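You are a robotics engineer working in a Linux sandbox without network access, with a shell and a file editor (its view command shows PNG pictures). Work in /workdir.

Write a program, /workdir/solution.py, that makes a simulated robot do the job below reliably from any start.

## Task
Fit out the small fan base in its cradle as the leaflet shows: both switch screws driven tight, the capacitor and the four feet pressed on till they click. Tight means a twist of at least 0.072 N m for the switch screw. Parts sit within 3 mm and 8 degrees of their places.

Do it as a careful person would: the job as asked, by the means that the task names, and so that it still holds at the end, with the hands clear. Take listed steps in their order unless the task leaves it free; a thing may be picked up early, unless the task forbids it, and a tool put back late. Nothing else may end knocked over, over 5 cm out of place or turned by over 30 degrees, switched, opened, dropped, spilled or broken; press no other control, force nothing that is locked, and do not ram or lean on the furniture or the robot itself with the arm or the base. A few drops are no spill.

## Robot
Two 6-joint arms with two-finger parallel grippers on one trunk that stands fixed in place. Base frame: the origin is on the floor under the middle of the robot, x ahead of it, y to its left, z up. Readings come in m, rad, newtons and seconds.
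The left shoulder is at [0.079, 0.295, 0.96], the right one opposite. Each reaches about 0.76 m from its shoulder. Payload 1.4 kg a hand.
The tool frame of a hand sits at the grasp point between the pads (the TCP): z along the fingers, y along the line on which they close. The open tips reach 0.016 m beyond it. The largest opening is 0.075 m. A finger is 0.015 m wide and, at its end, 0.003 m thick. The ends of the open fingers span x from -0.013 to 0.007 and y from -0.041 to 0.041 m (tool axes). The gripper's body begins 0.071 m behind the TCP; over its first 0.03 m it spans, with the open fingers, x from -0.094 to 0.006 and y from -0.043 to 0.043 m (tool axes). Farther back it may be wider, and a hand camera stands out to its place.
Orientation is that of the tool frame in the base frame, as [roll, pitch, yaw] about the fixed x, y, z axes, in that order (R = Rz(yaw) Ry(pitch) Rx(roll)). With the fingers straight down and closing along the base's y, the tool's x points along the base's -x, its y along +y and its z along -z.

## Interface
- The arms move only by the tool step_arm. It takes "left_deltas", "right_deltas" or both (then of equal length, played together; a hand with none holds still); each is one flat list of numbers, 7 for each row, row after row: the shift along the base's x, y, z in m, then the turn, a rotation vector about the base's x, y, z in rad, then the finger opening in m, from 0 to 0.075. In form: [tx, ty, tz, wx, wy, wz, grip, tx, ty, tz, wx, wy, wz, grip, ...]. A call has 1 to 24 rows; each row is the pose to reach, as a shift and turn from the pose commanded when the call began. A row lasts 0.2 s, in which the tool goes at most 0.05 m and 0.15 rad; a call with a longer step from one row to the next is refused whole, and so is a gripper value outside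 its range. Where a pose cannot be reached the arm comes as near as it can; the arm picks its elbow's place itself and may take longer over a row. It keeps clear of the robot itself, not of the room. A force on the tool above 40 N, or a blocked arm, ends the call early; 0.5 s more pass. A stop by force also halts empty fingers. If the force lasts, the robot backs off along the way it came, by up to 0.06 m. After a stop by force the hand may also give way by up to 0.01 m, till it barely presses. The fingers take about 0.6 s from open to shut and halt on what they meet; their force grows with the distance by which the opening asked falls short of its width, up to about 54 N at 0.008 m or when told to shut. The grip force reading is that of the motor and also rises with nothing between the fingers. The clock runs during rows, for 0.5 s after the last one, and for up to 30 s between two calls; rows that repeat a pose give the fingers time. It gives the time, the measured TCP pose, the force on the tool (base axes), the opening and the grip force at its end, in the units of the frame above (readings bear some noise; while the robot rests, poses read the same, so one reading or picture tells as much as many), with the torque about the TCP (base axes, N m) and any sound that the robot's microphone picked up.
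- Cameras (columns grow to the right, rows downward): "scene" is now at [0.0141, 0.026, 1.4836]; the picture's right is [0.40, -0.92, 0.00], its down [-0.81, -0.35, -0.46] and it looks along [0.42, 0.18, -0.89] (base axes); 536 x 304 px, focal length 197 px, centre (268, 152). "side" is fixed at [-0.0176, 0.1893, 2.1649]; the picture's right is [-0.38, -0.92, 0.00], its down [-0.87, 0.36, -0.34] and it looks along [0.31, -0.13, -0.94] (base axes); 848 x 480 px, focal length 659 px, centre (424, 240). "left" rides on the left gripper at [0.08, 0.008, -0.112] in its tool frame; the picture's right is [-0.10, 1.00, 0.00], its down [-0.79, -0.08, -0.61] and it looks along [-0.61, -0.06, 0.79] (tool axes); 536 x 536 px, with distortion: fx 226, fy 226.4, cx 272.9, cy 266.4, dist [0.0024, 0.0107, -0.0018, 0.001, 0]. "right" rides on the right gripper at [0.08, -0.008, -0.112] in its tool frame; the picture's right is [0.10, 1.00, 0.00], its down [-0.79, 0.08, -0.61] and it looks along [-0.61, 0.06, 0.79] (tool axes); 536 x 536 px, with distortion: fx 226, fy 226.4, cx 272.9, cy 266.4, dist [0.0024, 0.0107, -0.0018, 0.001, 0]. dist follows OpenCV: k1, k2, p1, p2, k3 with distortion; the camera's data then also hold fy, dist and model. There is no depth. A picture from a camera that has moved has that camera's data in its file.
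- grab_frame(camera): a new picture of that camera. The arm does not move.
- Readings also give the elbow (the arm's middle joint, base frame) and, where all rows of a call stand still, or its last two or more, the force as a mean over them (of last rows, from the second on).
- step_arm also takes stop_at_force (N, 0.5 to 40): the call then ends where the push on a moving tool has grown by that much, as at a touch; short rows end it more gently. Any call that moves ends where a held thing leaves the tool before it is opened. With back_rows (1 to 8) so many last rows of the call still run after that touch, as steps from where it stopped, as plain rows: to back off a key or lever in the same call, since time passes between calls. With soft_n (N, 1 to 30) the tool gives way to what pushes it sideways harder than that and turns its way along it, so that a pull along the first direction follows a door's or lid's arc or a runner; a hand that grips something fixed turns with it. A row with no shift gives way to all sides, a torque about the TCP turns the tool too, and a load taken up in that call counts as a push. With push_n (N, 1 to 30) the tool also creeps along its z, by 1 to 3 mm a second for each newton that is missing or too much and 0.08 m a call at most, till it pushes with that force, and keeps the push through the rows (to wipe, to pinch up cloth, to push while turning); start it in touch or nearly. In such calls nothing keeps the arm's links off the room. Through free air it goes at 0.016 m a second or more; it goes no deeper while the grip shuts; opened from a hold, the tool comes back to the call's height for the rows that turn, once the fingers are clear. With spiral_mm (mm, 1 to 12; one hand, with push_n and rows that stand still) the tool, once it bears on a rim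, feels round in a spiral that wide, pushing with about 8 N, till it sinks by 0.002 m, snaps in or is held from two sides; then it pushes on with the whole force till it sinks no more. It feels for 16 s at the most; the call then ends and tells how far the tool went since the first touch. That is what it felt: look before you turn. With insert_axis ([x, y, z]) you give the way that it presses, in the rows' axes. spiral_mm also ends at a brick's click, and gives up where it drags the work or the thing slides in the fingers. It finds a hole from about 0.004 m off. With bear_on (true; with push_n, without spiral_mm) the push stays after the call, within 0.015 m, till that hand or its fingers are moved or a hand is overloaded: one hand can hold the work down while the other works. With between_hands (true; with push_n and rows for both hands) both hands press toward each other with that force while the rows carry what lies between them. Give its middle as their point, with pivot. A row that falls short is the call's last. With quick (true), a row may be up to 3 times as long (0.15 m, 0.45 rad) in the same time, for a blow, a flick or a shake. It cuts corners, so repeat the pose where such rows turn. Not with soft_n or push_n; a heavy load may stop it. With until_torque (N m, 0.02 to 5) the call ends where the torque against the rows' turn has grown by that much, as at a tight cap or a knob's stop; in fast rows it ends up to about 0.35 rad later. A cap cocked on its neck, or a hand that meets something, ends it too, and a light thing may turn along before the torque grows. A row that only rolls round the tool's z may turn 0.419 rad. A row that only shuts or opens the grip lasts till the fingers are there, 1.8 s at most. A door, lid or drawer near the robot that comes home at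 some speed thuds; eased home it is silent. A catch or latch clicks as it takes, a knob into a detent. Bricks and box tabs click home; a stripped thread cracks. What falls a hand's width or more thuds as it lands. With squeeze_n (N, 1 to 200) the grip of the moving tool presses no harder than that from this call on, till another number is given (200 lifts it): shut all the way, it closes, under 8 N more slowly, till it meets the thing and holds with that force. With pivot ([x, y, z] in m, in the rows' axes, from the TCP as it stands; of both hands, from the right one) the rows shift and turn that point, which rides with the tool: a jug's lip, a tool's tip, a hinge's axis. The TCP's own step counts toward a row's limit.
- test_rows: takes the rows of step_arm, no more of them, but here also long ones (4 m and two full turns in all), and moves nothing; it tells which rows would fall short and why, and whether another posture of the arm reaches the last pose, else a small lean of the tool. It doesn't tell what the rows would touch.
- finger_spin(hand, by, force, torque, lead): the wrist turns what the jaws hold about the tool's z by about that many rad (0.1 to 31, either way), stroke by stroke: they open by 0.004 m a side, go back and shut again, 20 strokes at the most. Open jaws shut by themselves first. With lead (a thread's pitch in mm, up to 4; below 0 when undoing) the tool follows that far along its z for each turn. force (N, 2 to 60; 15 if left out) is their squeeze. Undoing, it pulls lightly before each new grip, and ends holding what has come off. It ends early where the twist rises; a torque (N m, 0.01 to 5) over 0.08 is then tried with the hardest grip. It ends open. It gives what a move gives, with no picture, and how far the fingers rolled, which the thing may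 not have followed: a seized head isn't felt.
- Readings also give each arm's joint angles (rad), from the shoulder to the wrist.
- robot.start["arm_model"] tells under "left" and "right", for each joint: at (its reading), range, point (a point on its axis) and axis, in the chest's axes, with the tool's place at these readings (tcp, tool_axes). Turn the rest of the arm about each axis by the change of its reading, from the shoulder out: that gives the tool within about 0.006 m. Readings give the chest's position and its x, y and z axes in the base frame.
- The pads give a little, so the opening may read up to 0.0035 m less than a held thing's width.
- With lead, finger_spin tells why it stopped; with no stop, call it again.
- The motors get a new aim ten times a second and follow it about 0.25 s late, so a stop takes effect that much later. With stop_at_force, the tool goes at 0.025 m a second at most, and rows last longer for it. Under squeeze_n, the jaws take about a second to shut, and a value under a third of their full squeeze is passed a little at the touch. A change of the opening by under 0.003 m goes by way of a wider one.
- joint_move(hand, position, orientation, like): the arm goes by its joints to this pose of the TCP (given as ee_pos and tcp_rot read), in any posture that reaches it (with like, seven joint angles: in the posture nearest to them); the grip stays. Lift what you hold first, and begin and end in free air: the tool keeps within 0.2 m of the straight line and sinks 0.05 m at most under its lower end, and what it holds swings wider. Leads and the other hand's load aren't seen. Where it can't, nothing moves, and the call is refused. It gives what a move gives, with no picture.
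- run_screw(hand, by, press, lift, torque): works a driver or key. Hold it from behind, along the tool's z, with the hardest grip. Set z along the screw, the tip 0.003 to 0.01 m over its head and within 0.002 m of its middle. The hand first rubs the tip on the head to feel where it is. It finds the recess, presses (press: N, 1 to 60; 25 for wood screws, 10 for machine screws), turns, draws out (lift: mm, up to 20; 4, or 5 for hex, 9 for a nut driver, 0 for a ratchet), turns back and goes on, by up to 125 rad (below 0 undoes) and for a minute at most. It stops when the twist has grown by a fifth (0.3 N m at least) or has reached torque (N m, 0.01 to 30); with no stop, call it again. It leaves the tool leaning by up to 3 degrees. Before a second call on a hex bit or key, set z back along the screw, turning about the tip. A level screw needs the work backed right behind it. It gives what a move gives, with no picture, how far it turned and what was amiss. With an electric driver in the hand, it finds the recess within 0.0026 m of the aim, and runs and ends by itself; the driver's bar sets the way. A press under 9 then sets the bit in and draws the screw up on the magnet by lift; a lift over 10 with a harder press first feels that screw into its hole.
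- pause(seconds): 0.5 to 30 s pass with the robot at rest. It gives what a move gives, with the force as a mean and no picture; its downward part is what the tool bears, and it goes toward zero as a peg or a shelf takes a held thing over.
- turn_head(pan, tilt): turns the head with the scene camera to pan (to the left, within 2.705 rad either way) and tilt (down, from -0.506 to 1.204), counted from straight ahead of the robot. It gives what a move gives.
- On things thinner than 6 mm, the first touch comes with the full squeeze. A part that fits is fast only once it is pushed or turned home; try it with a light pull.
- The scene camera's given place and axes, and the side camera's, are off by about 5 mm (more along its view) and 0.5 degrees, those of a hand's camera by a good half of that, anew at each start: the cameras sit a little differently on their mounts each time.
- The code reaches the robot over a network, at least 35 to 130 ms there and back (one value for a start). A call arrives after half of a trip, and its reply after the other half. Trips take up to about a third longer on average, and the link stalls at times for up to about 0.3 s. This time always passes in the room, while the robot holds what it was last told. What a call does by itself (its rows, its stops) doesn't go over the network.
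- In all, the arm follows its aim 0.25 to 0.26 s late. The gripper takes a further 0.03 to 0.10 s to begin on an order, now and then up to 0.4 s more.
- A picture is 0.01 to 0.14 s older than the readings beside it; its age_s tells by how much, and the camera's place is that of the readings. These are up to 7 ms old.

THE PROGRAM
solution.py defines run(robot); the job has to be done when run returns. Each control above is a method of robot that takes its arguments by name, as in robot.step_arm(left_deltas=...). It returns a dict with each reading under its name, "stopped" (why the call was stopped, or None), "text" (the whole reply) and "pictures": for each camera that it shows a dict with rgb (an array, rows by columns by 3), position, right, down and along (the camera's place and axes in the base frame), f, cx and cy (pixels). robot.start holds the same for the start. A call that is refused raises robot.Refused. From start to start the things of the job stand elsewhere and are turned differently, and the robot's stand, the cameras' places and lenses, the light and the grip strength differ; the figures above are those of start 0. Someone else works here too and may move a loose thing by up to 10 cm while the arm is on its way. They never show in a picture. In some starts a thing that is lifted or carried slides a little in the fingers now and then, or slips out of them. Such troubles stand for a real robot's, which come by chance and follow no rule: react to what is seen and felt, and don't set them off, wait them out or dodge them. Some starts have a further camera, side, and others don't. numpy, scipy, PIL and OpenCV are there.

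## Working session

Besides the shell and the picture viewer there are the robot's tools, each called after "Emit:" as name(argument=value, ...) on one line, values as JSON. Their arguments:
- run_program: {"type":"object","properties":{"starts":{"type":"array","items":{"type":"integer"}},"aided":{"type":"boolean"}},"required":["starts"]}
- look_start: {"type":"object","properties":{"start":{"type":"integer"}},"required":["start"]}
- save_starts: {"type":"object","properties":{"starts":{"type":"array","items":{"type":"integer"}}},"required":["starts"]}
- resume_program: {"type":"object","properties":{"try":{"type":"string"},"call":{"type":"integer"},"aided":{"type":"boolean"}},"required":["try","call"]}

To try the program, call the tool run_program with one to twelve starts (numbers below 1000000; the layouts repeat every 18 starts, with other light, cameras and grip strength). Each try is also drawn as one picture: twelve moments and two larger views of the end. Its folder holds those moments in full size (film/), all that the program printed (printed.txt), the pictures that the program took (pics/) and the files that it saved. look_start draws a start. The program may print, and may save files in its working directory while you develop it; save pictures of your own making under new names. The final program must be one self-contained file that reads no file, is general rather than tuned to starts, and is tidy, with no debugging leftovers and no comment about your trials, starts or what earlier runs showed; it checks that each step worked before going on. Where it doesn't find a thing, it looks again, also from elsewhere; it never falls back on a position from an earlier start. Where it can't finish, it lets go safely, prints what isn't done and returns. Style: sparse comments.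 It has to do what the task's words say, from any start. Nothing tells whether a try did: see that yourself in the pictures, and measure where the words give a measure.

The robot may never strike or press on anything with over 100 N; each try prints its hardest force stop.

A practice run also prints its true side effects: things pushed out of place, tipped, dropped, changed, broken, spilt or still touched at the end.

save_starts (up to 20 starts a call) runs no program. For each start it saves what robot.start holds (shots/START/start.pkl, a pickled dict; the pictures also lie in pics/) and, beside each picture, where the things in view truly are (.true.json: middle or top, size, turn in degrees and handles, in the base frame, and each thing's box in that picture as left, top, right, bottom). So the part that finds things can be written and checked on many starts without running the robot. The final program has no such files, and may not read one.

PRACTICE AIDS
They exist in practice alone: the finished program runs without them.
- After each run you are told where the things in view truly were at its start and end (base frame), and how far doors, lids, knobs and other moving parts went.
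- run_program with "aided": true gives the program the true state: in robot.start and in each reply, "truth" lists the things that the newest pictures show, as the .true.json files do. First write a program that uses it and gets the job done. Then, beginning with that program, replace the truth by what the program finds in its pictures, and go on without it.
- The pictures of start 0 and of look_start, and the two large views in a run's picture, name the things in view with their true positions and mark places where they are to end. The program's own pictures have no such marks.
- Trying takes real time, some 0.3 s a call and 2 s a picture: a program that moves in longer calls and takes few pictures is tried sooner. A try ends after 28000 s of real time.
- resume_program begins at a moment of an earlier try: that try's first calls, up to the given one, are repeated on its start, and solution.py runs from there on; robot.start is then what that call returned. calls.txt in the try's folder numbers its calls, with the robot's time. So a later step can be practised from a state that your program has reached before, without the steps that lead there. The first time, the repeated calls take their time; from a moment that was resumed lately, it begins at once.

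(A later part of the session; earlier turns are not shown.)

```bash
cd /workdir; cat src/screw.py src/job.py
```

```text
# ---------------------------------------------------------------- driving the screws

def driver_grip(lean, height):
    return pose(rot(-EY * math.radians(lean)) @ DOWN, (0, 0, height * MM))


def sweep(bench, arm, G, at, lifts, but=None):
    """The longest run of turns, clockwise, through which the hand can hold the upright driver with its tip at the point."""
    yaws = math.atan2(*(at - arm.root)[1::-1]) + np.radians(np.arange(180, -181, -5))
    ok = np.ones(len(yaws), bool)
    for lift in lifts:
        tools = np.array([flat(*(at + EZ * lift), yaw) @ G for yaw in yaws])
        ok &= arm.reach(tools)[1] > 0.03
        if ok.any():
            ok[ok] = bench.room(arm, tools[ok], hand_balls(23, arm.side), but=but, alone=True) > 0.005
    names = ndimage.label(ok)[0]
    return yaws[names == np.bincount(names[ok]).argmax()] if ok.any() else yaws[:0]


def handle_end(view, T):
    """How far along its axis the driver is from T, by the lower end of its yellow handle; None if that does not show."""
    eye = apply(inv(T), view.T[:3, 3])
    front, s = unit(eye * (1, 1, 0)), np.arange(-25, 25, 0.25) * MM
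    pts = [front * 0.0063 + np.cross(EZ, front) * u + np.outer(0.060 + s, EZ) for u in (-0.0015, 0, 0.0015)]
    c = view.colours(view.project(apply(T, np.vstack(pts)))).reshape(3, -1, 3).mean(0)
    yellow = (c[:, :2].min(1) - c[:, 2]) / (c.max(1) + 20)
    k = np.argmin(np.cumsum(yellow - 0.42))
    if not 16 < k < len(s) - 16 or yellow[k:k + 16].mean() < 0.45:
        return None
    return s[k - 8 + np.argmax(ndimage.gaussian_filter1d(c[:, :2].min(1) - c[:, 2], 2, order=1)[k - 8:k + 9])]


class Stand:
    """A hole that the driver can stand in: in its block, or in a post of the base while it changes hands."""

    def __init__(self, top, depth, play, block=None):
        self.own, self.depth, self.play, self.block = np.array(top), depth, play, block

    def top(self, bench):
        return apply(self.block.T if self.block else bench.base, self.own)

    def yaws(self, bench, arm, G, driver):
        return sweep(bench, arm, G, self.top(bench), (-self.depth, 0.008), driver)

    def look(self, bench, arm):
        view = bench.look(arm)
        if self.block:
            unhide(view, self.block.T)
            first = self.block.T
            starts = [shifted(first, np.r_[d, 0] * 0.004) for d in ((0, 0), *COMPASS[::4])]
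            fit = best_fit(view, TOOL_BLOCK, starts, lying(self.block.kind, first, 0.003, 0.03), first, (5, 4, 3, 2, 1.5, 1.5))
            say('  block', 'share %.2f n %d base %.2f' % (fit.share, fit.count, view.share), (fit.T - first)[:3, 3] * 1e3, pic=(view, TOOL_BLOCK, fit.T))
            if fit.share > 0.45:
                self.block.T = fit.T
            view.hiders.append((TOOL_BLOCK, self.block.T, 0))
        return view


def middle(yaws):
    return yaws[len(yaws) // 2]


class Driving:
    """Turns the screws by swinging the hand round the upright driver, a quarter turn at a time."""
    GRIPS = [(lean, height) for lean in (20, 30, 40, 48, 56, 63, 70) for height in (82, 100)]
    ASIDES = [(0, 0), (0, 0), (2.5, 0), (-2.5, 0), (0, 2), (0, -2), (5, 0), (-5, 0), (2.5, 2), (-2.5, -2), (2.5, -2), (-2.5, 2)]
    STROKE, HEAD, RECESS = math.radians(112), 0.016, 0.0028

    def __init__(self, bench):
        self.bench, self.arm = bench, None
        self.driver, block = (next((t for t in bench.things if t.name == name), None) for name in ('driver', 'tool block'))
        if self.driver is None or block is None:
            raise Trouble('the driver or its block is not to be found')
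        self.block, self.posts = Stand((0, 0, 0.046), 0.04, 0.001, block), [Stand(np.r_[at, POST] * MM, 0.02, 0.0007) for at in POSTS[2:]]
        self.stand, self.home = self.block, yaw_of(self.driver.T)

    def facing(self):
        """The held driver's pose in the tool frame, turned about its axis so that x points away from the hand."""
        x = self.driver.held[2, :3]
        return self.driver.held @ flat(0, 0, 0, math.atan2(x[1], x[0]))

    def tip(self):
        return (self.arm.tool() @ self.driver.held)[:3, 3]

    def tool(self, tip, yaw):
        return flat(*tip, yaw) @ inv(self.facing())

    def see(self, stand=None):
        view = stand.look(self.bench, self.arm) if stand else self.bench.look(self.arm)
        slide = handle_end(view, view.load)
        if slide is not None:
            self.driver.held = self.driver.held @ pose(None, EZ * slide)
        if slide is None or abs(slide) > 0.001: say('  slide', slide)
        self.view = view
        return view

    def swing(self, point):
        """Turn the driver about its handle, as it does in the pads, so that its tip lies on the upright line through the point."""
        d = apply(inv(self.arm.tool() @ self.driver.held), np.r_[point[:2], self.tip()[2]]) / 0.11
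        self.driver.held = self.driver.held @ pose(None, EZ * 0.11) @ pose(rot((d[1], -d[0], 0))) @ pose(None, -EZ * 0.11)

    def sight(self, view, stand, wide):
        """Find how the driver leans in its stand."""
        driver, top = self.driver, stand.top(self.bench)
        unhide(view, driver.T)
        hinge = pose(None, EZ * (top[2] - driver.T[2, 3]))
        prior = pose(driver.T[:3, :3], top) @ inv(hinge)
        A = adjoint(inv(hinge))
        stiff = A.T @ np.diag(1 / np.square([stand.play, stand.play, 0.001] + [0.1 if wide else 0.015] * 2 + [1e-3])) @ A
        leans = [(0, 0)] + ([d * r for r, n in ((0.06, 3), (0.12, 2), (0.18, 1)) for d in COMPASS[::n]] if wide else list(COMPASS[::4] * 0.03))
        fit = best_fit(view, DRIVER, [prior @ hinge @ pose(rot((*d, 0))) @ inv(hinge) for d in leans], stiff, prior, (6, 4, 3, 2, 1.5, 1.5))
        say('  sight', 'share %.2f n %d' % (fit.share, fit.count), 'lean', fit.T[:2, 2] * 1e3, 'tip z %.1f' % (fit.T[2, 3] * 1e3), tru('screwdriver'), pic=(view, DRIVER, fit.T))
        if fit.share > 0.35:
            driver.T = fit.T
        return fit.share > 0.35

    def take(self, arm, G, yaw):
        bench, driver, stand = self.bench, self.driver, self.stand
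        bench.park(bench.other(arm))

        def at(back):
            """The closing pads set it upright between them; along them the hand goes by how it leans."""
            top, turn = stand.top(bench), flat(0, 0, 0, yaw)
            lean = pose(rot(EY * math.asin(driver.T[:3, 2] @ turn[:3, 0])))
            return pose(None, top) @ turn @ lean @ pose(None, EZ * (driver.T[2, 3] - top[2])) @ G @ pose(None, -EZ * back)

        def watched(back):
            self.sight(stand.look(bench, arm), stand, False)
            return at(back)

        arm.grip = OPEN
        if not (bench.face(arm, stand.top(bench) + EZ * 0.05, 0.22) and self.sight(stand.look(bench, arm), stand, True)):
            raise Trouble('the driver is not in its stand')
        bench.go(arm, arm.solve(at(0.05))[0])
        arm.follow([arm.solve(watched(0.025))[0], arm.solve(at(0))[0]], pace=0.4)
        off = arm.settle(lambda: watched(0), leeway(flat(0, 0, 0, yaw)[:3, :3], (2, 1.3, 2), (20, 25, 50)), tries=6)
        arm.fingers(0)
        say('take driver', arm.name, 'off %.1f gap %.1f' % (off, arm.gap * 1e3), tru('screwdriver'))
        if not 0.017 < arm.gap < 0.026:
            arm.fingers(OPEN)
            back_off(bench, arm, driver, 0.06)
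            raise Trouble('the driver is not gripped')
        stand.look(bench, arm)
        slip = untwist(inv(at(0)) @ arm.tool())
        driver.held = inv(G @ twist(slip * (1, 0, 1, 0, 1, 0))) @ flat(0, 0, 0, yaw_of(driver.T) - yaw)
        depth, start = stand.top(bench)[2] - driver.T[2, 3], arm.tool()
        driver.T, driver.width, arm.load, self.arm, self.stand = None, 0.0234, driver, arm, None
        axis = (start @ driver.held)[:3, 2]
        arm.follow([arm.solve(shifted(start, axis * s))[0] for s in np.linspace(0, depth + 0.015, 6)[1:]], pace=0.3)
        view = self.see()
        unhide(view, view.load)
        T = view.tool @ self.facing()
        fit = fit_edges(DRIVER, T, [view], [3e-4, 0.002, 3e-4, 0.02, 0.002, 0.001], (5, 4, 3, 2, 1.5, 1.5))
        say('  in hand', 'share %.2f' % fit.share, untwist(inv(T) @ fit.T) * 1e3, 'grip', untwist(G @ self.facing()) * 1e3, tru('screwdriver'), pic=(view, DRIVER, fit.T))
        if fit.share > 0.4:
            driver.held = inv(view.tool) @ fit.T @ inv(self.facing()) @ driver.held

    def hover(self, point, yaw, stand=None):
        arm, tool = self.arm, self.tool(point, yaw)
        self.bench.go(arm, self.bench.raised(arm, arm.solve(tool)[0], 0.03))
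        self.see(stand)
        arm.follow([arm.solve(self.tool(point + EZ * 0.008, yaw))[0]], pace=0.3)

    def point(self, where, yaw, fine, stand=None):
        def watched():
            self.see(stand)
            return self.tool(where(), yaw)

        n = len(self.arm.dbg)
        off = aim(self.arm, watched, self.driver.held[:3, 3], 0.005, fine, 30, 70, 6)
        say(' point %.1f n %d q2 %.2f' % (off, len(self.arm.dbg) - n, self.arm.q[2]), (self.tip() - where()) * 1e3)
        return off

    def put(self, stand, yaw):
        bench, arm, driver = self.bench, self.arm, self.driver
        self.hover(stand.top(bench), yaw, stand)

        def depth():
            self.see(stand)
            say('  depth', (self.tip() - stand.top(bench)) * 1e3, tru('screwdriver'))
            return (stand.top(bench) - self.tip())[2]

        for aside in ((0, 0), (3, 0), (-3, 0), (0, 2.5), (0, -2.5), (5.5, 0), (-5.5, 0), (8, 0), (-8, 0)):
            aside = apply(flat(0, 0, 0, yaw), (*aside, 0)) * MM
            for _ in range(3):
                if self.point(lambda: stand.top(bench) + aside, yaw, 1.0, stand) < 2:
                    break
                arm.follow([arm.solve(self.tool(stand.top(bench) + EZ * z, yaw))[0] for z in (0.02, 0.008)], pace=0.3)
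            arm.dip((self.tip() - stand.top(bench))[2] + 0.007)
            arm.shake([arm.q, arm.solve(self.tool(stand.top(bench) + aside - EZ * 0.009, yaw))[0]], [0.9] * 4, -EZ * 2, driver.held[:3, 3])
            if depth() > 0.005:
                break
            arm.follow([arm.solve(self.tool(stand.top(bench) + EZ * 0.008, yaw))[0]], pace=0.3)
        else:
            raise Trouble('the driver does not go into its stand')
        self.swing(stand.top(bench))
        deep = (stand.top(bench) - self.tip())[2]
        while deep < 0.04:
            path = [arm.solve(self.tool(stand.top(bench) - EZ * (deep + s), yaw))[0] for s in (0.006, 0.012)]
            arm.shake([arm.q] + path, [0.8] * 4, -EZ * 1.5, driver.held[:3, 3])
            before, deep = deep, depth()
            if deep < before + 0.003:
                break
        arm.shake([arm.q], [0.6] * 2)
        T, tool = arm.tool() @ driver.held, arm.tool()
        driver.T, driver.held, arm.load, self.arm, self.stand = flat(*(stand.top(bench) - EZ * deep), yaw_of(T)), None, None, None, stand
        arm.fingers(OPEN)
        arm.follow([arm.solve(tool @ pose(None, -EZ * s))[0] for s in (0.02, 0.04, 0.06)], pace=0.4)
        say('stood', 'deep %.1f' % (deep * 1e3), 'yaw off home %.0f' % math.degrees(wrap(yaw_of(T) - self.home)), tru('screwdriver'))

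    def turns(self, arm, G, seat):
        return sweep(self.bench, arm, G, apply(self.bench.base @ seat.T, EZ * self.HEAD), (-0.007, 0.007), self.driver)

    def ready(self, arm, G, seat, creep=0.0):
        """How much more than a stroke the hand can swing at the screw, also after the driver has crept in the pads."""
        leans = [G @ pose(rot(EY * a)) for a in {0, creep}]
        return min(np.ptp(yaws) if len(yaws) else 0 for yaws in (self.turns(arm, H, seat) for H in leans)) - self.STROKE

    def grips(self):
        return [(arm, driver_grip(lean, height), abs(lean - 45) / 30 + abs(height - 100) / 30) for arm in self.bench.arms for lean, height in self.GRIPS]

    def fetch(self, seats):
        """Get the driver into a hand that can turn the first of the screws, by way of a post if need be."""
        bench, driver = self.bench, self.driver
        for arm in bench.arms:
            arm.fix = np.eye(4)
        options = []
        for arm, G, cost in self.grips():
            spare = [self.ready(arm, G, seat, -0.1) for seat in seats]
            if spare[0] > 0:
                options.append((cost + sum(3 * (s <= 0) - min(max(s, 0), 0.5) for s in spare), arm, G))
        if self.stand is self.block:
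            direct = [(cost, arm, G, self.block.yaws(bench, arm, G, driver)) for cost, arm, G in options]
            direct = [option for option in direct if len(option[3]) > 2]
            if direct:
                _, arm, G, yaws = min(direct, key=lambda o: o[0])
                say('direct', arm.name, np.degrees(math.acos(-G[2, 2])), G[2, 3], np.degrees(yaws[[0, -1]]))
                return self.take(arm, G, middle(yaws))
            first = [(cost - 0.05 * min(12, len(yaws), max(len(p.yaws(bench, arm, G, driver)) for p in self.posts)) * 5, arm, G, yaws)
                     for arm, G, cost in self.grips() for yaws in [self.block.yaws(bench, arm, G, driver)] if len(yaws)]
            if not first:
                raise Trouble('the driver is out of reach')
            _, arm, G, yaws = min(first, key=lambda o: o[0])
            say('first', arm.name, np.degrees(math.acos(-G[2, 2])), G[2, 3], np.degrees(yaws[[0, -1]]))
            self.take(arm, G, middle(yaws))
        ways = []
        for post in self.posts if self.arm else [self.stand]:
            puts = post.yaws(bench, self.arm, inv(self.facing()), driver) if self.arm else np.zeros(9)
            for cost, arm, G in sorted(options, key=lambda o: o[0])[:6] if len(puts) else []:
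                yaws = post.yaws(bench, arm, G, driver)
                if len(yaws):
                    ways.append((cost + 5 / len(puts) + 5 / len(yaws), post, middle(puts), arm, G, middle(yaws)))
        if not ways:
            raise Trouble('no hand can turn the screw')
        _, post, put, arm, G, yaw = min(ways, key=lambda w: w[0])
        say('relay', post.own * 1e3, arm.name, np.degrees(math.acos(-G[2, 2])), G[2, 3])
        if self.arm:
            self.put(post, put)
        self.take(arm, G, yaw)

    def put_back(self):
        """Stand the driver in its block, turned as it was found."""
        bench, driver = self.bench, self.driver

        def edge(yaws):
            return 1 / np.minimum(np.arange(len(yaws)) + 1, len(yaws) - np.arange(len(yaws))) ** 2

        for last in (False, True):
            arm, G = self.arm, inv(self.facing())
            arm.fix = np.eye(4)
            ahead = yaw_of(G @ driver.held) - self.home
            yaws = self.block.yaws(bench, arm, G, driver)
            cost = (wrap(yaws + ahead) / 0.15) ** 2 + edge(yaws)
            if len(yaws) and (last or cost.min() < 3):
                return self.put(self.block, yaws[cost.argmin()])
            ways = []
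            for other, H, own in self.grips():
                c = self.block.yaws(bench, other, H, driver)
                for post in self.posts if len(c) else []:
                    a, b = post.yaws(bench, arm, G, driver), post.yaws(bench, other, H, driver)
                    if len(a) and len(b):
                        (A, B, C), (ea, eb, ec) = np.ix_(a, b, c), np.ix_(edge(a), edge(b), edge(c))
                        cost = (wrap(A + ahead - B + C) / 0.15) ** 2 + 3 * (ea + eb + ec)
                        i, j, _ = np.unravel_index(cost.argmin(), cost.shape)
                        ways.append((cost.min() + own, post, a[i], other, H, b[j]))
            if last or not ways:
                break
            _, post, put, other, H, yaw = min(ways, key=lambda w: w[0])
            say('relay back', post.own * 1e3, other.name, np.degrees(math.acos(-H[2, 2])), H[2, 3])
            self.put(post, put)
            self.take(other, H, yaw)
        raise Trouble('the driver cannot be put back')

    def tighten(self, seat, seats):
        """The tip's height tells whether it is in the recess and whether the screw goes down; the twist tells when it is tight."""
        bench, driver = self.bench, self.driver
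        head = apply(bench.base @ seat.T, EZ * self.HEAD)
        top, misses, levels, twists, end = head, 0, [], [], None
        for stroke in range(self.MOST):
            if self.arm is None or self.ready(self.arm, inv(self.facing()), seat) < -0.1:
                self.fetch(seats)
                levels, twists, end = [], [], None
            arm = self.arm
            yaws = self.turns(arm, inv(self.facing()), seat)
            span = min(self.STROKE, np.ptp(yaws))
            if end is None:
                end = middle(yaws) - span / 2
                self.hover(top, end + span)
            end = np.clip(end, yaws[-1], yaws[0] - span)
            now = end + wrap(yaw_of(arm.tool() @ self.facing()) - end - span / 2) + span / 2
            arm.follow([arm.solve(self.tool(top + EZ * 0.008, yaw))[0] for yaw in np.linspace(now, end + span, 8)[1:]])
            aside = np.array(self.ASIDES[misses % len(self.ASIDES)]) * MM

            def place(yaw, z):
                return apply(flat(head[0], head[1], z, yaw), (*aside, 0))

            if self.point(lambda: place(end + span, top[2]), end + span, 0.9) > 3:
                continue
            arm.dip(self.tip()[2] - top[2] + 0.006)
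            self.see()
            level, felt, tight = self.tip()[2], [], False
            say(' dip', stroke, (self.tip() - top) * 1e3, 'aside', aside * 1e3)
            for piece in range(3 * (level > top[2] - 0.0072)):
                path = np.linspace(end + span * (1 - piece / 3), end + span * (2 - piece) / 3, 4)[1:]
                arm.follow([arm.solve(self.tool(place(yaw, level), yaw))[0] for yaw in path], force=-EZ * (5 if stroke < 15 else 7), at=driver.held[:3, 3])
                felt.append(arm.reply[arm.name + '_ft_torque'][2])
                tight = felt[-1] > (np.median(twists, 0)[piece] + 0.24 if len(twists) > 2 else 0.42)
                if tight:
                    break
            self.see()
            sunk = top[2] - self.tip()[2]
            say(' end', stroke, (arm.tool() @ self.facing())[:3, :3].T @ (self.tip() - head) * 1e3, 'sunk %.1f' % (sunk * 1e3), 'felt', felt, 'lean %.0f' % math.degrees(math.acos(-driver.held[2, 2])),
                [(c[0][2], c[1]) for c in tru('screw', head)], pic=(self.view, SCREW, shifted(bench.base @ seat.T, top - head)) if stroke % 6 == 0 else None)
            engaged = felt and (0.0015 if levels else -0.002) < sunk < 0.0075 and np.linalg.norm((self.tip() - head)[:2]) < 0.008
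            if engaged:
                levels.append(self.tip()[2])
                twists += [felt] * (len(felt) == 3)
                top = np.r_[head[:2], np.clip(top[2] - (sunk - self.RECESS) * 0.6, head[2] - 0.009, head[2] + 0.002)]
            stalled = len(levels) > 7 and np.mean(levels[-8:-5]) - np.mean(levels[-3:]) < 0.0003
            if engaged and not (stalled and aside.any()):
                self.swing(head)
            misses = misses + 1 if stalled or not engaged else 0
            tool = arm.tool()
            arm.follow([arm.solve(shifted(tool, EZ * z))[0] for z in (0.002, sunk + 0.008)], pace=0.5)
            if tight and engaged:
                say('TIGHT', stroke)
                return
            if misses > len(self.ASIDES) and not levels:
                break
        if self.MOST < 40: return
        raise Trouble('a switch screw is not tight')

    MOST = 60

    def run(self, seats):
        for k, seat in enumerate(seats):
            self.tighten(seat, seats[k:])
        self.put_back()


# ---------------------------------------------------------------- the job

def let_go(bench):
    """Lay down what the hands hold and take them clear."""
    for arm in bench.arms:
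        try:
            if arm.load:
                arm.anchor()
                back_off(bench, arm)
                put_aside(bench, arm)
        except Trouble:
            arm.load = None
        if arm.load is None and bench.rig and bench.room(arm, arm.tool(), alone=True)[0] < 0.01:
            back_off(bench, arm)
        bench.park(arm)


def job(bench):
    survey(bench)
    for seat in SEATS[:7]:
        fit_part(bench, seat)
    Driving(bench).run(SEATS[5:7])
    for seat in SEATS[7:11]:
        fit_part(bench, seat)
    bring_feet_round(bench)
    for seat in SEATS[11:]:
        fit_part(bench, seat)
```

```bash
cd /workdir; cat src/devlog.py tmp/e.py src/kinds.py src/hand.py; cat tmp/sm.sh
```

```text
import pickle, time, traceback, os, base64, zlib
np.set_printoptions(precision=1, suppress=True, linewidth=200)
SPY = None
class Spy:
    def __init__(s, robot):
        global SPY
        SPY = s
        s._r = robot; s.start = robot.start; s.Refused = robot.Refused; s.calls = []; s.n = 0; s.t = 0; s.truth = None; s.log = open('log.txt', 'w'); s.pics = 0
    def __getattr__(s, k):
        f = getattr(s._r, k)
        def g(**kw):
            s.n += 1
            o = f(**kw); s.t = o.get('t', s.t)
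            if o.get('truth') is not None: s.truth = o['truth']
            s.pics += k == 'grab_frame'
            if o.get('stopped') or extra(o.get('text', '')) and k != 'grab_frame': say('  !!', k, extra(o['text'])[:300])
            s.calls.append((k, kw, {a: ({c: {x: y for x, y in p.items() if x != 'rgb'} for c, p in b.items()} if a == 'pictures' else b) for a, b in o.items()}))
            return o
        return g
def extra(text):
    return ' | '.join(l for l in text.split('\n') if l and not l.startswith(('left', 'right', 'chest', 'head', 't:', 'stops so far')))
def draw(v, shape, T, size=300):
    uv = v.project(apply(T, shape.hull)); lo, hi = uv.min(0), uv.max(0); c = (lo + hi) / 2; r = min(max(hi - lo) / 2 * 1.25 + 14, 270); k = size / (2 * r)
    M = np.array([[k, 0, k * (0.5 - c[0] + r) - 0.5], [0, k, k * (0.5 - c[1] + r) - 0.5]])
    im = cv2.warpAffine(v.rgb, M, (size, size), flags=cv2.INTER_CUBIC).astype(np.float32)
    im = (255 * np.clip(im / max(np.percentile(im, 99.5), 1), 0, 1) ** 0.8).astype(np.uint8)[..., ::-1].copy()
    idx = v.visible(shape, T)
    if len(idx):
        for p in v.project(apply(T, shape.P[idx])) @ M[:, :2].T + M[:, 2]:
            cv2.circle(im, (int(p[0] * 16), int(p[1] * 16)), 12, (255, 0, 255), -1, cv2.LINE_AA, 4)
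    return im[::-1, ::-1].copy()
def say(*words, pic=None):
    line = '%d %.0fs ' % (SPY.n, SPY.t) + ' '.join(np.array2string(w, precision=2 if abs(w).max() <= 1 else 1) if isinstance(w, np.ndarray) and w.size else str(w) for w in words)
    print(line, file=SPY.log, flush=True)
    for i, p in enumerate([] if pic is None else pic if isinstance(pic, list) else [pic]):
        im = draw(*p); cv2.putText(im, '%d %s' % (SPY.n, words[0]), (3, 14), 0, 0.5, (0, 0, 255), 1)
        cv2.imwrite('dbg_%04d_%d.jpg' % (SPY.n, i), im)
def freeze(bench):
    arms = [{k: v for k, v in a.__dict__.items() if k not in ('robot', 'chain', 'load')} | {'chain': a.chain.__dict__, 'load': bench.things.index(a.load) if a.load else None} for a in bench.arms]
    things = [{k: v for k, v in t.__dict__.items() if k not in ('kind', 'shape')} for t in bench.things]
    rest = {k: v for k, v in bench.__dict__.items() if k not in ('robot', 'arms', 'things', 'rig', 'clutter')}
    sight = [(bench.arms.index(s[0]),) + s[1:] for s in bench.rig.sightings]
    return dict(arms=arms, things=things, rest=rest, sight=sight, base=bench.rig.base, clutter=(bench.clutter.back, np.packbits(bench.clutter.field < 0)), floor=np.packbits(bench.clutter.floor == 0), n=SPY.n if SPY else 0, done=[s.done for s in SEATS])
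def thaw(robot, d):
    W = Bench.__new__(Bench); W.__dict__.update(d['rest']); W.robot = robot; W.things = []; W.arms = []
    for t in d['things']:
        th = Thing(t['name'], None, 0); th.__dict__.update(t); W.things.append(th)
    for a in d['arms']:
        A = Arm.__new__(Arm); A.__dict__.update(a); A.dbg = []; A.robot = robot; A.chain = Chain.__new__(Chain); A.chain.__dict__.update(a['chain'])
        A.load = None if a['load'] is None else W.things[a['load']]; W.arms.append(A)
    W.rig = Rig(W.arms, d['base']); W.rig.sightings = [(W.arms[s[0]],) + s[1:] for s in d['sight']]
    W.clutter = Clutter.__new__(Clutter); W.clutter.back = d['clutter'][0]
    solid = np.unpackbits(d['clutter'][1])[:np.prod(Clutter.CELLS)].reshape(Clutter.CELLS) > 0
    W.clutter.field = ndimage.distance_transform_edt(~solid).astype(np.float32) * Clutter.STEP - 0.002
    fl = np.unpackbits(d['floor'])[:104 * 200].reshape(104, 200) > 0 if 'floor' in d else solid.any(2)
    W.clutter.floor = ndimage.distance_transform_edt(~fl).astype(np.float32) * Clutter.STEP
    for a in W.arms: a.__dict__.setdefault('tint_doubt', 0.4)
    for s, d in zip(SEATS, d.get('done', [])): s.done = d
    return W
def checkpoint(bench, tag):
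    pickle.dump(freeze(bench), open('state_%s.pkl' % tag, 'wb')); say('CHECKPOINT', tag)
def resumed(robot):
    d = pickle.loads(zlib.decompress(base64.b64decode(STATE))); robot.n = d['n']
    return thaw(robot, d)
def finish(robot):
    import resource
    print('calls', robot.n, 'pics', robot.pics, 't', robot.t, 'cpu', round(time.process_time()), 'MB', resource.getrusage(0).ru_maxrss // 1024)
    pickle.dump(dict(calls=robot.calls, start=robot.start), open('log.pkl', 'wb'))
def trouble():
    say('EXC', traceback.format_exc()[-700:] if not isinstance(sys.exc_info()[1], Trouble) else sys.exc_info()[1])
def tru(name, near=None):
    L = [t for t in SPY.truth or [] if name in t['name'] and 'centre' in t and (name != 'screw' or 'driver' not in t['name'])]
    if near is not None: L = sorted(L, key=lambda t: np.linalg.norm(t['centre'] - near))[:1]
    return [(t['centre'], t['yaw'], t['tilt']) for t in L]
def tru_in(bench, thing, goal):
    """true centre of the thing less the model's centre in the seat, corrected by the true base"""
    L = tru(thing.name if 'key' not in thing.name else thing.name.split()[0], apply(goal, thing.kind.middle))
    if not L: return ''
    return 'TRUE %s tilt %s' % (np.round((np.array(L[0][0]) - apply(goal, thing.kind.middle)) * 1e3).astype(int).tolist(), L[0][2])
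import sys
START = int(os.getcwd().split('start')[-1]) if 'start' in os.getcwd() else 0
SHORT={'ballast weight':'weight','cord grommet':'grommet','piano switch':'switch','push-in foot':'foot','run capacitor':'capacitor','switch screw':'screw','terminal block':'terminal','vented base plate':'plate','yellow cross screwdriver':'driver'}
def patch(W):
    """compare the survey with the truth, and mend it"""
    seen=[]
    for L in [SPY.start.get('truth')]+[c[2].get('truth') for c in SPY.calls]:
        for t in L or []:
            if 'centre' in t and not any(o['name']==t['name'] and np.linalg.norm(np.subtract(o['centre'],t['centre']))<0.004 for o in seen): seen.append(t)
    b=[t for t in seen if t['name']=='small fan base']
    if not b: return say('no base in truth')
    b=b[0];M=W.base@inv(flat(b['centre'][0],b['centre'][1],TABLE,yaw_of(W.base)+wrap(math.radians(b['yaw']+90)-yaw_of(W.base),math.pi)))
    good=[t for t in W.things if 'block' in t.name]
    for t in seen:
        n=SHORT.get(t['name'],t['name'].replace('piano ',''))
        if n not in KINDS or 'block' in n: continue
        c=apply(M,t['centre']);k=KINDS[n];r=int(np.argmin([abs(np.degrees(np.arccos(R[2,2]))-t['tilt']) for R in k.rests]))
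        m=[x for x in W.things if x.name==n and np.linalg.norm((x.at-c)[:2])<0.008 and x.rest==r and (k.round or abs(wrap(yaw_of(x.T)-math.radians(t['yaw']+90)-yaw_of(M),math.pi))<0.2)]
        if m: good.append(m[0])
        else:
            say('PATCH',n,apply(inv(W.base),c)*1e3,t['yaw'],t['tilt'],'had',[(apply(inv(W.base),x.at)*1e3,x.rest) for x in W.things if x.name==n])
            T=flat(c[0],c[1],TABLE,math.radians(t['yaw']+90)+yaw_of(M))@k.rests[r]
            if n=='plate': T[2,3]=t['centre'][2]-0.0062
            good.append(Thing(n,T,r))
    W.things=good
def steps(W,todo):
    for k in todo:
        t0=time.time()
        try:
            if k=='D':
                D=Driving(W);D.MOST=4;D.run(SEATS[5:7])
            elif k=='F':
                D=Driving(W);D.run(SEATS[5:7])
            elif k=='B': bring_feet_round(W)
            elif k=='R':
                D=Driving(W);D.fetch(SEATS[5:7]);D.put_back()
            else: fit_part(W,SEATS[k])
        except Exception:
            trouble()
            for a in W.arms:
                if a.load:
                    t=a.load;a.load=None;t.T=None;t.fitted=True;W.park(a);a.fingers(OPEN)
            if not isinstance(k,str): SEATS[k].done=True
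        say('STEP',k,'real %.0f s'%(time.time()-t0));checkpoint(W,str(k))
TODO={0:[4,5,6,11],1:[2,10,11,12,13],3:['B',11,12,13,14,15],4:[0,1,2,3,4],5:[8,9,10,11,12],7:['B',11,12,13,14,15],10:[0,1,2,3,4,10],13:[2,4,5,6,9],2:[4,5,6,'F'],6:[4,5,6,'F'],15:[7,8,9,11,12,13],17:[4,5,6,'D']}
def run(robot):
    robot=Spy(robot)
    try:
        W=Bench(robot);survey(W);patch(W);checkpoint(W,'survey')
        steps(W,TODO[START%18])
        for a in W.arms: W.park(a)
    except Exception: trouble()
    finish(robot)


# ---------------------------------------------------------------- how the parts look, lie and can be held

BENCH, MAT, GREY, RED, YELLOW, BLUE, GREEN, WOOD, TEAL = range(9)
# log(red / green) and log(blue / green) of each colour, less those of the bench top
HUES = np.array([[0, 0], [-0.3, 0.09], [-0.085, 0.17], [0.6, 0.2], [0.08, -0.6], [-0.4, 0.65], [-0.45, -0.22], [0.18, -0.1], [-0.8, 0.32]])


class Kind:
    """holds: (middle, closing axis, width, half the size of the faces held, cost). turns: how many turns about z leave it the same."""

    def __init__(self, shape, colour, shade, turns, holds=(), depths=(), tips=()):
        self.shape, self.colour, self.shade, self.holds, self.depths = shape, colour, shade, holds, depths
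        self.turns = np.array([flat(0, 0, 0, 2 * math.pi * k / turns) for k in range(turns)])
        self.round, self.mass, self.ease, self.steepest = turns > 4, 0.0, 1.4, 1.0
        self.middle = (shape.hull.max(0) + shape.hull.min(0)) / 2
        self.rests = [self.resting(rot(np.radians(tip))) for tip in ((0, 0, 0), *tips)]
        self.blob, self.give = shape.hull[ConvexHull(shape.hull).vertices], np.array([1.0, 0.015])

    def off_shade(self, shade):
        return max(0, abs(shade - self.shade) - 0.22) if self.colour == GREY else 0

    def resting(self, R):
        at = R @ self.middle
        return pose(R, (-at[0], -at[1], -(self.shape.hull @ R[2]).min()))

    def grips(self):
        """The tool's poses in the part's frame, with the width held and a cost."""
        found, grid = [], np.array([(u, v) for u in np.linspace(-1, 1, 9) for v in np.linspace(-1, 1, 9)])
        for point, axis, width, size, cost in self.holds:
            balls, hand = hand_balls(round(width + 2), 0), hand_shape(round(width + 2))
            up = EZ if axis[2] == 0 else EY
            along = np.cross(axis, up)
            face = grid * size @ np.array([along, up])
            for angle in np.radians(np.arange(0, 360, 6)):
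                z = rot(axis * angle) @ -up
                R = np.c_[np.cross(axis, z), axis, z]
                for aside, depth in ((a, d) for a in (-3, 0.7, 4) for d in self.depths):
                    at = np.array([aside - max(depth, 0) / 3, 0, 16 - depth])
                    inside = pad_overlap((face @ R + at)[:, ::2])
                    G = pose(R, (np.array(point) - R @ at) * MM)
                    if inside.max() > 1.9 and (self.shape.depth(apply(G, balls[:, :3])) - balls[:, 3]).min() > 0.0005 \
                            and hand.depth(apply(inv(G), self.shape.skin)).min() > 0:
                        offset = np.average(face @ along, weights=inside.clip(0))
                        found.append((G, width * MM, cost + 2.5 * max(0, 1 - inside.max() / 5.5) ** 2 + (offset / 6) ** 2))
        return [np.array(column) for column in zip(*found)]


def flat_holds(point, width, size):
    return [(point, EZ * k, width, size, 1) for k in (-1, 1)]


SIDES = [(90, 0, 0), (0, 90, 0), (180, 0, 0)]
KEY = key_shape()
KEY_HOLDS = [((0, 0, 20.2), EY, 11.7, (6.8, 5.7), 0), ((0, 0, 20.2), EX, 13.7, (5.8, 5.7), 0),
             ((0, 0, 7), EY, 16.2, (10, 5.5), 1), ((0, 0, 7), EX, 20.2, (8, 5.5), 1)]
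KEY_TIPS = [(83, 0, 0), (105, 0, 0), (0, 83, 0), (0, 109, 0), (180, 0, 0)]
KINDS = {name + ' key': Kind(KEY, colour, 0, 2, KEY_HOLDS, (-3, -1, 1, 3), KEY_TIPS)
         for name, colour in (('red', RED), ('white', GREY), ('yellow', YELLOW), ('blue', BLUE))}
KINDS.update({
    'switch': Kind(switch_shape(), GREY, -0.7, 2, [((0, y, 8), EX, 27.3, (9, 7.6), abs(y) / 40) for y in (0, -18, 18, -35, 35)]
                   + flat_holds((8, 0, 7.8), 15.6, (5, 15)), (-2, 1, 4), [(0, 90, 0), (0, 155, 0)]),
    'screw': Kind(SCREW, GREY, -0.15, 24, [((0, 0, 13.2), EY, 9, (0, 1.1), 0)], (1, 2, 3.5, 5), [(0, 80, 0), (0, 180, 0)]),
    'capacitor': Kind(capacitor_shape(), GREY, 0.1, 2, [((0, 0, 14.5), EX, 24, (15, 0), 0), ((0, 0, 16), EY, 42, (7, 8), 0)],
                      (-2, 1, 4, 6), [(0, 102, 0)]),
    'terminal': Kind(terminal_shape(), GREEN, 0, 2, [((0, 0, 7), EY, 32, (5.7, 6.8), 0), ((0, 0, 7), EX, 15.9, (13.8, 6.8), 0)]
                     + flat_holds((0, 0, 7.4), 14.8, (5, 13)), (-3, 0, 3), SIDES),
    'weight': Kind(weight_shape(), GREY, -0.6, 2, [((0, 0, 9), EY, 44, (12.8, 9), 0), ((0, 0, 9), EX, 34, (17.8, 9), 0)]
                   + flat_holds((0, 0, 9), 18, (17, 22)), (-5, -2, 2), SIDES[:2]),
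    'grommet': Kind(grommet_shape(), GREY, -1.1, 2, [((0, 0, 7.3), EX, 13.3, (11, 7.3), 0), ((0, 0, 7.3), EY, 22, (6.6, 7.3), 0)]
                    + flat_holds((0, 0, 7.3), 14.6, (6.6, 11)), (-4, -2, 0, 3), SIDES),
    'plate': Kind(plate_shape(), GREY, -0.7, 2, [((0, 0, 7.8), EX, 12, (20, 4.6), 0), ((0, 0, 7.8), EY, 40, (6, 4.6), 0.3)], (-2, -0.5, 1, 2.5)),
    'foot': Kind(FOOT, GREY, -0.2, 24, [((0, 0, 16.2), EY, 20, (0, 4.7), 0)], (-2, -0.5, 1, 2.5, 6), [(0, 58.7, 0), (0, 90, 0), (0, 180, 0)]),
    'driver': Kind(DRIVER, YELLOW, 0, 24, [((0, 0, z), EY, 23, (0, 12), 0) for z in (115, 95)], (12,), [(0, 96, 0)]),
    'parts block': Kind(PARTS_BLOCK, WOOD, 0, 2),
    'tool block': Kind(TOOL_BLOCK, WOOD, 0, 4),
})
KINDS['driver'].blob, KINDS['driver'].give = DRIVER.hull[DRIVER.hull[:, 2] > 0.059], np.array([1.0, 0.04])
KINDS['driver'].rests[0][2, 3] = 0.006
KINDS['plate'].rests[0][2, 3], KINDS['plate'].give = 0.010, np.array([4.0, 0.08])
NUMBER = {'screw': 2, 'foot': 4}
KINDS['screw'].steepest = 0.8
KINDS['screw'].ease, KINDS['foot'].ease, KINDS['plate'].ease = 0.9, 1.1, 1.1


# ---------------------------------------------------------------- the hand

DOWN = np.diag([-1.0, 1, -1])
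# height along the tool, front and back edge of the pad, thickness
FINGER = np.array([[-70, 10, -94, 24], [-53, 9.3, -91, 21], [-46, 8.7, -69, 19], [-36, 7.7, -54.7, 15.9], [-6, 4.8, -23.5, 7],
                   [11, 6.3, -10.2, 3.4], [16, 5.75, -4.3, 2.5]])
PAD = np.array([[-36, 7.7, -41.9, 15.9], [-6, 4.8, -22.5, 7], *FINGER[-2:]])

CAMERA = Shape().prism(rect(36, 36), -28, 10, edges='').prism(rect(20, 90, 0, (0, 45)), -20, 45, edges='').done()
FOREARM = Shape().prism(disc(100, n=8), -50, 350, edges='').done()


def finger_cut(level, y):
    z, front, back, thick = level
    cut = np.array([[front, 0], [front, thick], [back, min(thick, 4 if z > -40 else 13)], [back, 0]])
    return (cut + (0, abs(y)))[::1 if y > 0 else -1] * (1, 1 if y > 0 else -1)


def finger_outline(gap):
    s = Shape(1.5, -np.ones(3))
    for y in (-gap / 2 - 0.3, gap / 2 + 0.3):
        for a, b in zip(PAD, PAD[1:]):
            s.prism(finger_cut(a, y), a[0], b[0], finger_cut(b, y), edges='ST' if b[0] == 16 else 'S')
    return s.done()


@functools.lru_cache(None)
def hand_shape(gap):
    s = Shape(1.5).prism(rect(104, 100, 0, (-43, 0)), -210, -68, edges='')
    for y in (-gap / 2 - 1e-3, gap / 2 + 1e-3):
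        for a, b in zip(FINGER, FINGER[1:]):
            s.prism(finger_cut(a, y), a[0], b[0], finger_cut(b, y), edges='')
    return s.done()


@functools.lru_cache(None)
def hand_balls(gap, side):
    """The hand as balls (x, y, z, radius) in the tool frame."""
    out = []
    for i, z in enumerate(np.r_[16:-14:-3, -14:-46:-4, -46:-54:-1.75, -60]):
        cut = finger_cut([z] + [np.interp(z, FINGER[:, 0], FINGER[:, k]) for k in (1, 2, 3)], gap / 2 + 1e-3)
        cut = [*cut[:3], cut[3], cut[1:3].mean(0)] if i % 3 == 0 else cut[2:] if -53 < z < -46 else cut[:3]
        out += [(x, k * y, z, 0) for x, y in cut for k in (-1, 1)]
    out += [(x, y, -80, 10) for x in (-84, -58, -30, -2) for y in np.linspace(-1, 1, 5) * max(33, gap / 2 + 15)]
    out += [(-44, 0, -120, 36), (-44, 0, -160, 42), (-44, 0, -200, 45), (86, 8 * side, -120, 18)]
    out += [(x, x / 10 * side, -103 - x / 5, 8) for x in (15, 30, 45, 60)]
    return np.array(out, float) * MM


def pad_overlap(xz):
    """How far the points lie inside the pad's outline."""
    x, z = xz.T
    return np.min([16 - z, np.interp(z, PAD[:, 0], PAD[:, 1]) - x, (x - np.interp(z, PAD[:, 0], PAD[:, 2])) * 0.8, z + 14], 0)
#!/bin/bash
for d in runs/$1_start*; do echo "== ${d#*start} (L$(( ${d#*start} % 18 )))"; grep -E "PATCH|move |IN |EXC|Error|STEP|DROPPED|BLOCK|badly|longer|not arr|SLID|TIGHT|!!.*(orce|lock|thud|crack)|no base" $d/log.txt | sed -E 's/ None 0.0 ?//; s/ real .*//; s/attempt //; s/cost //' | awk '{printf "%s %s", $1, ""; $1="";$2=""; printf "%s; ", substr($0,3,70)} END {print ""}'; done
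```

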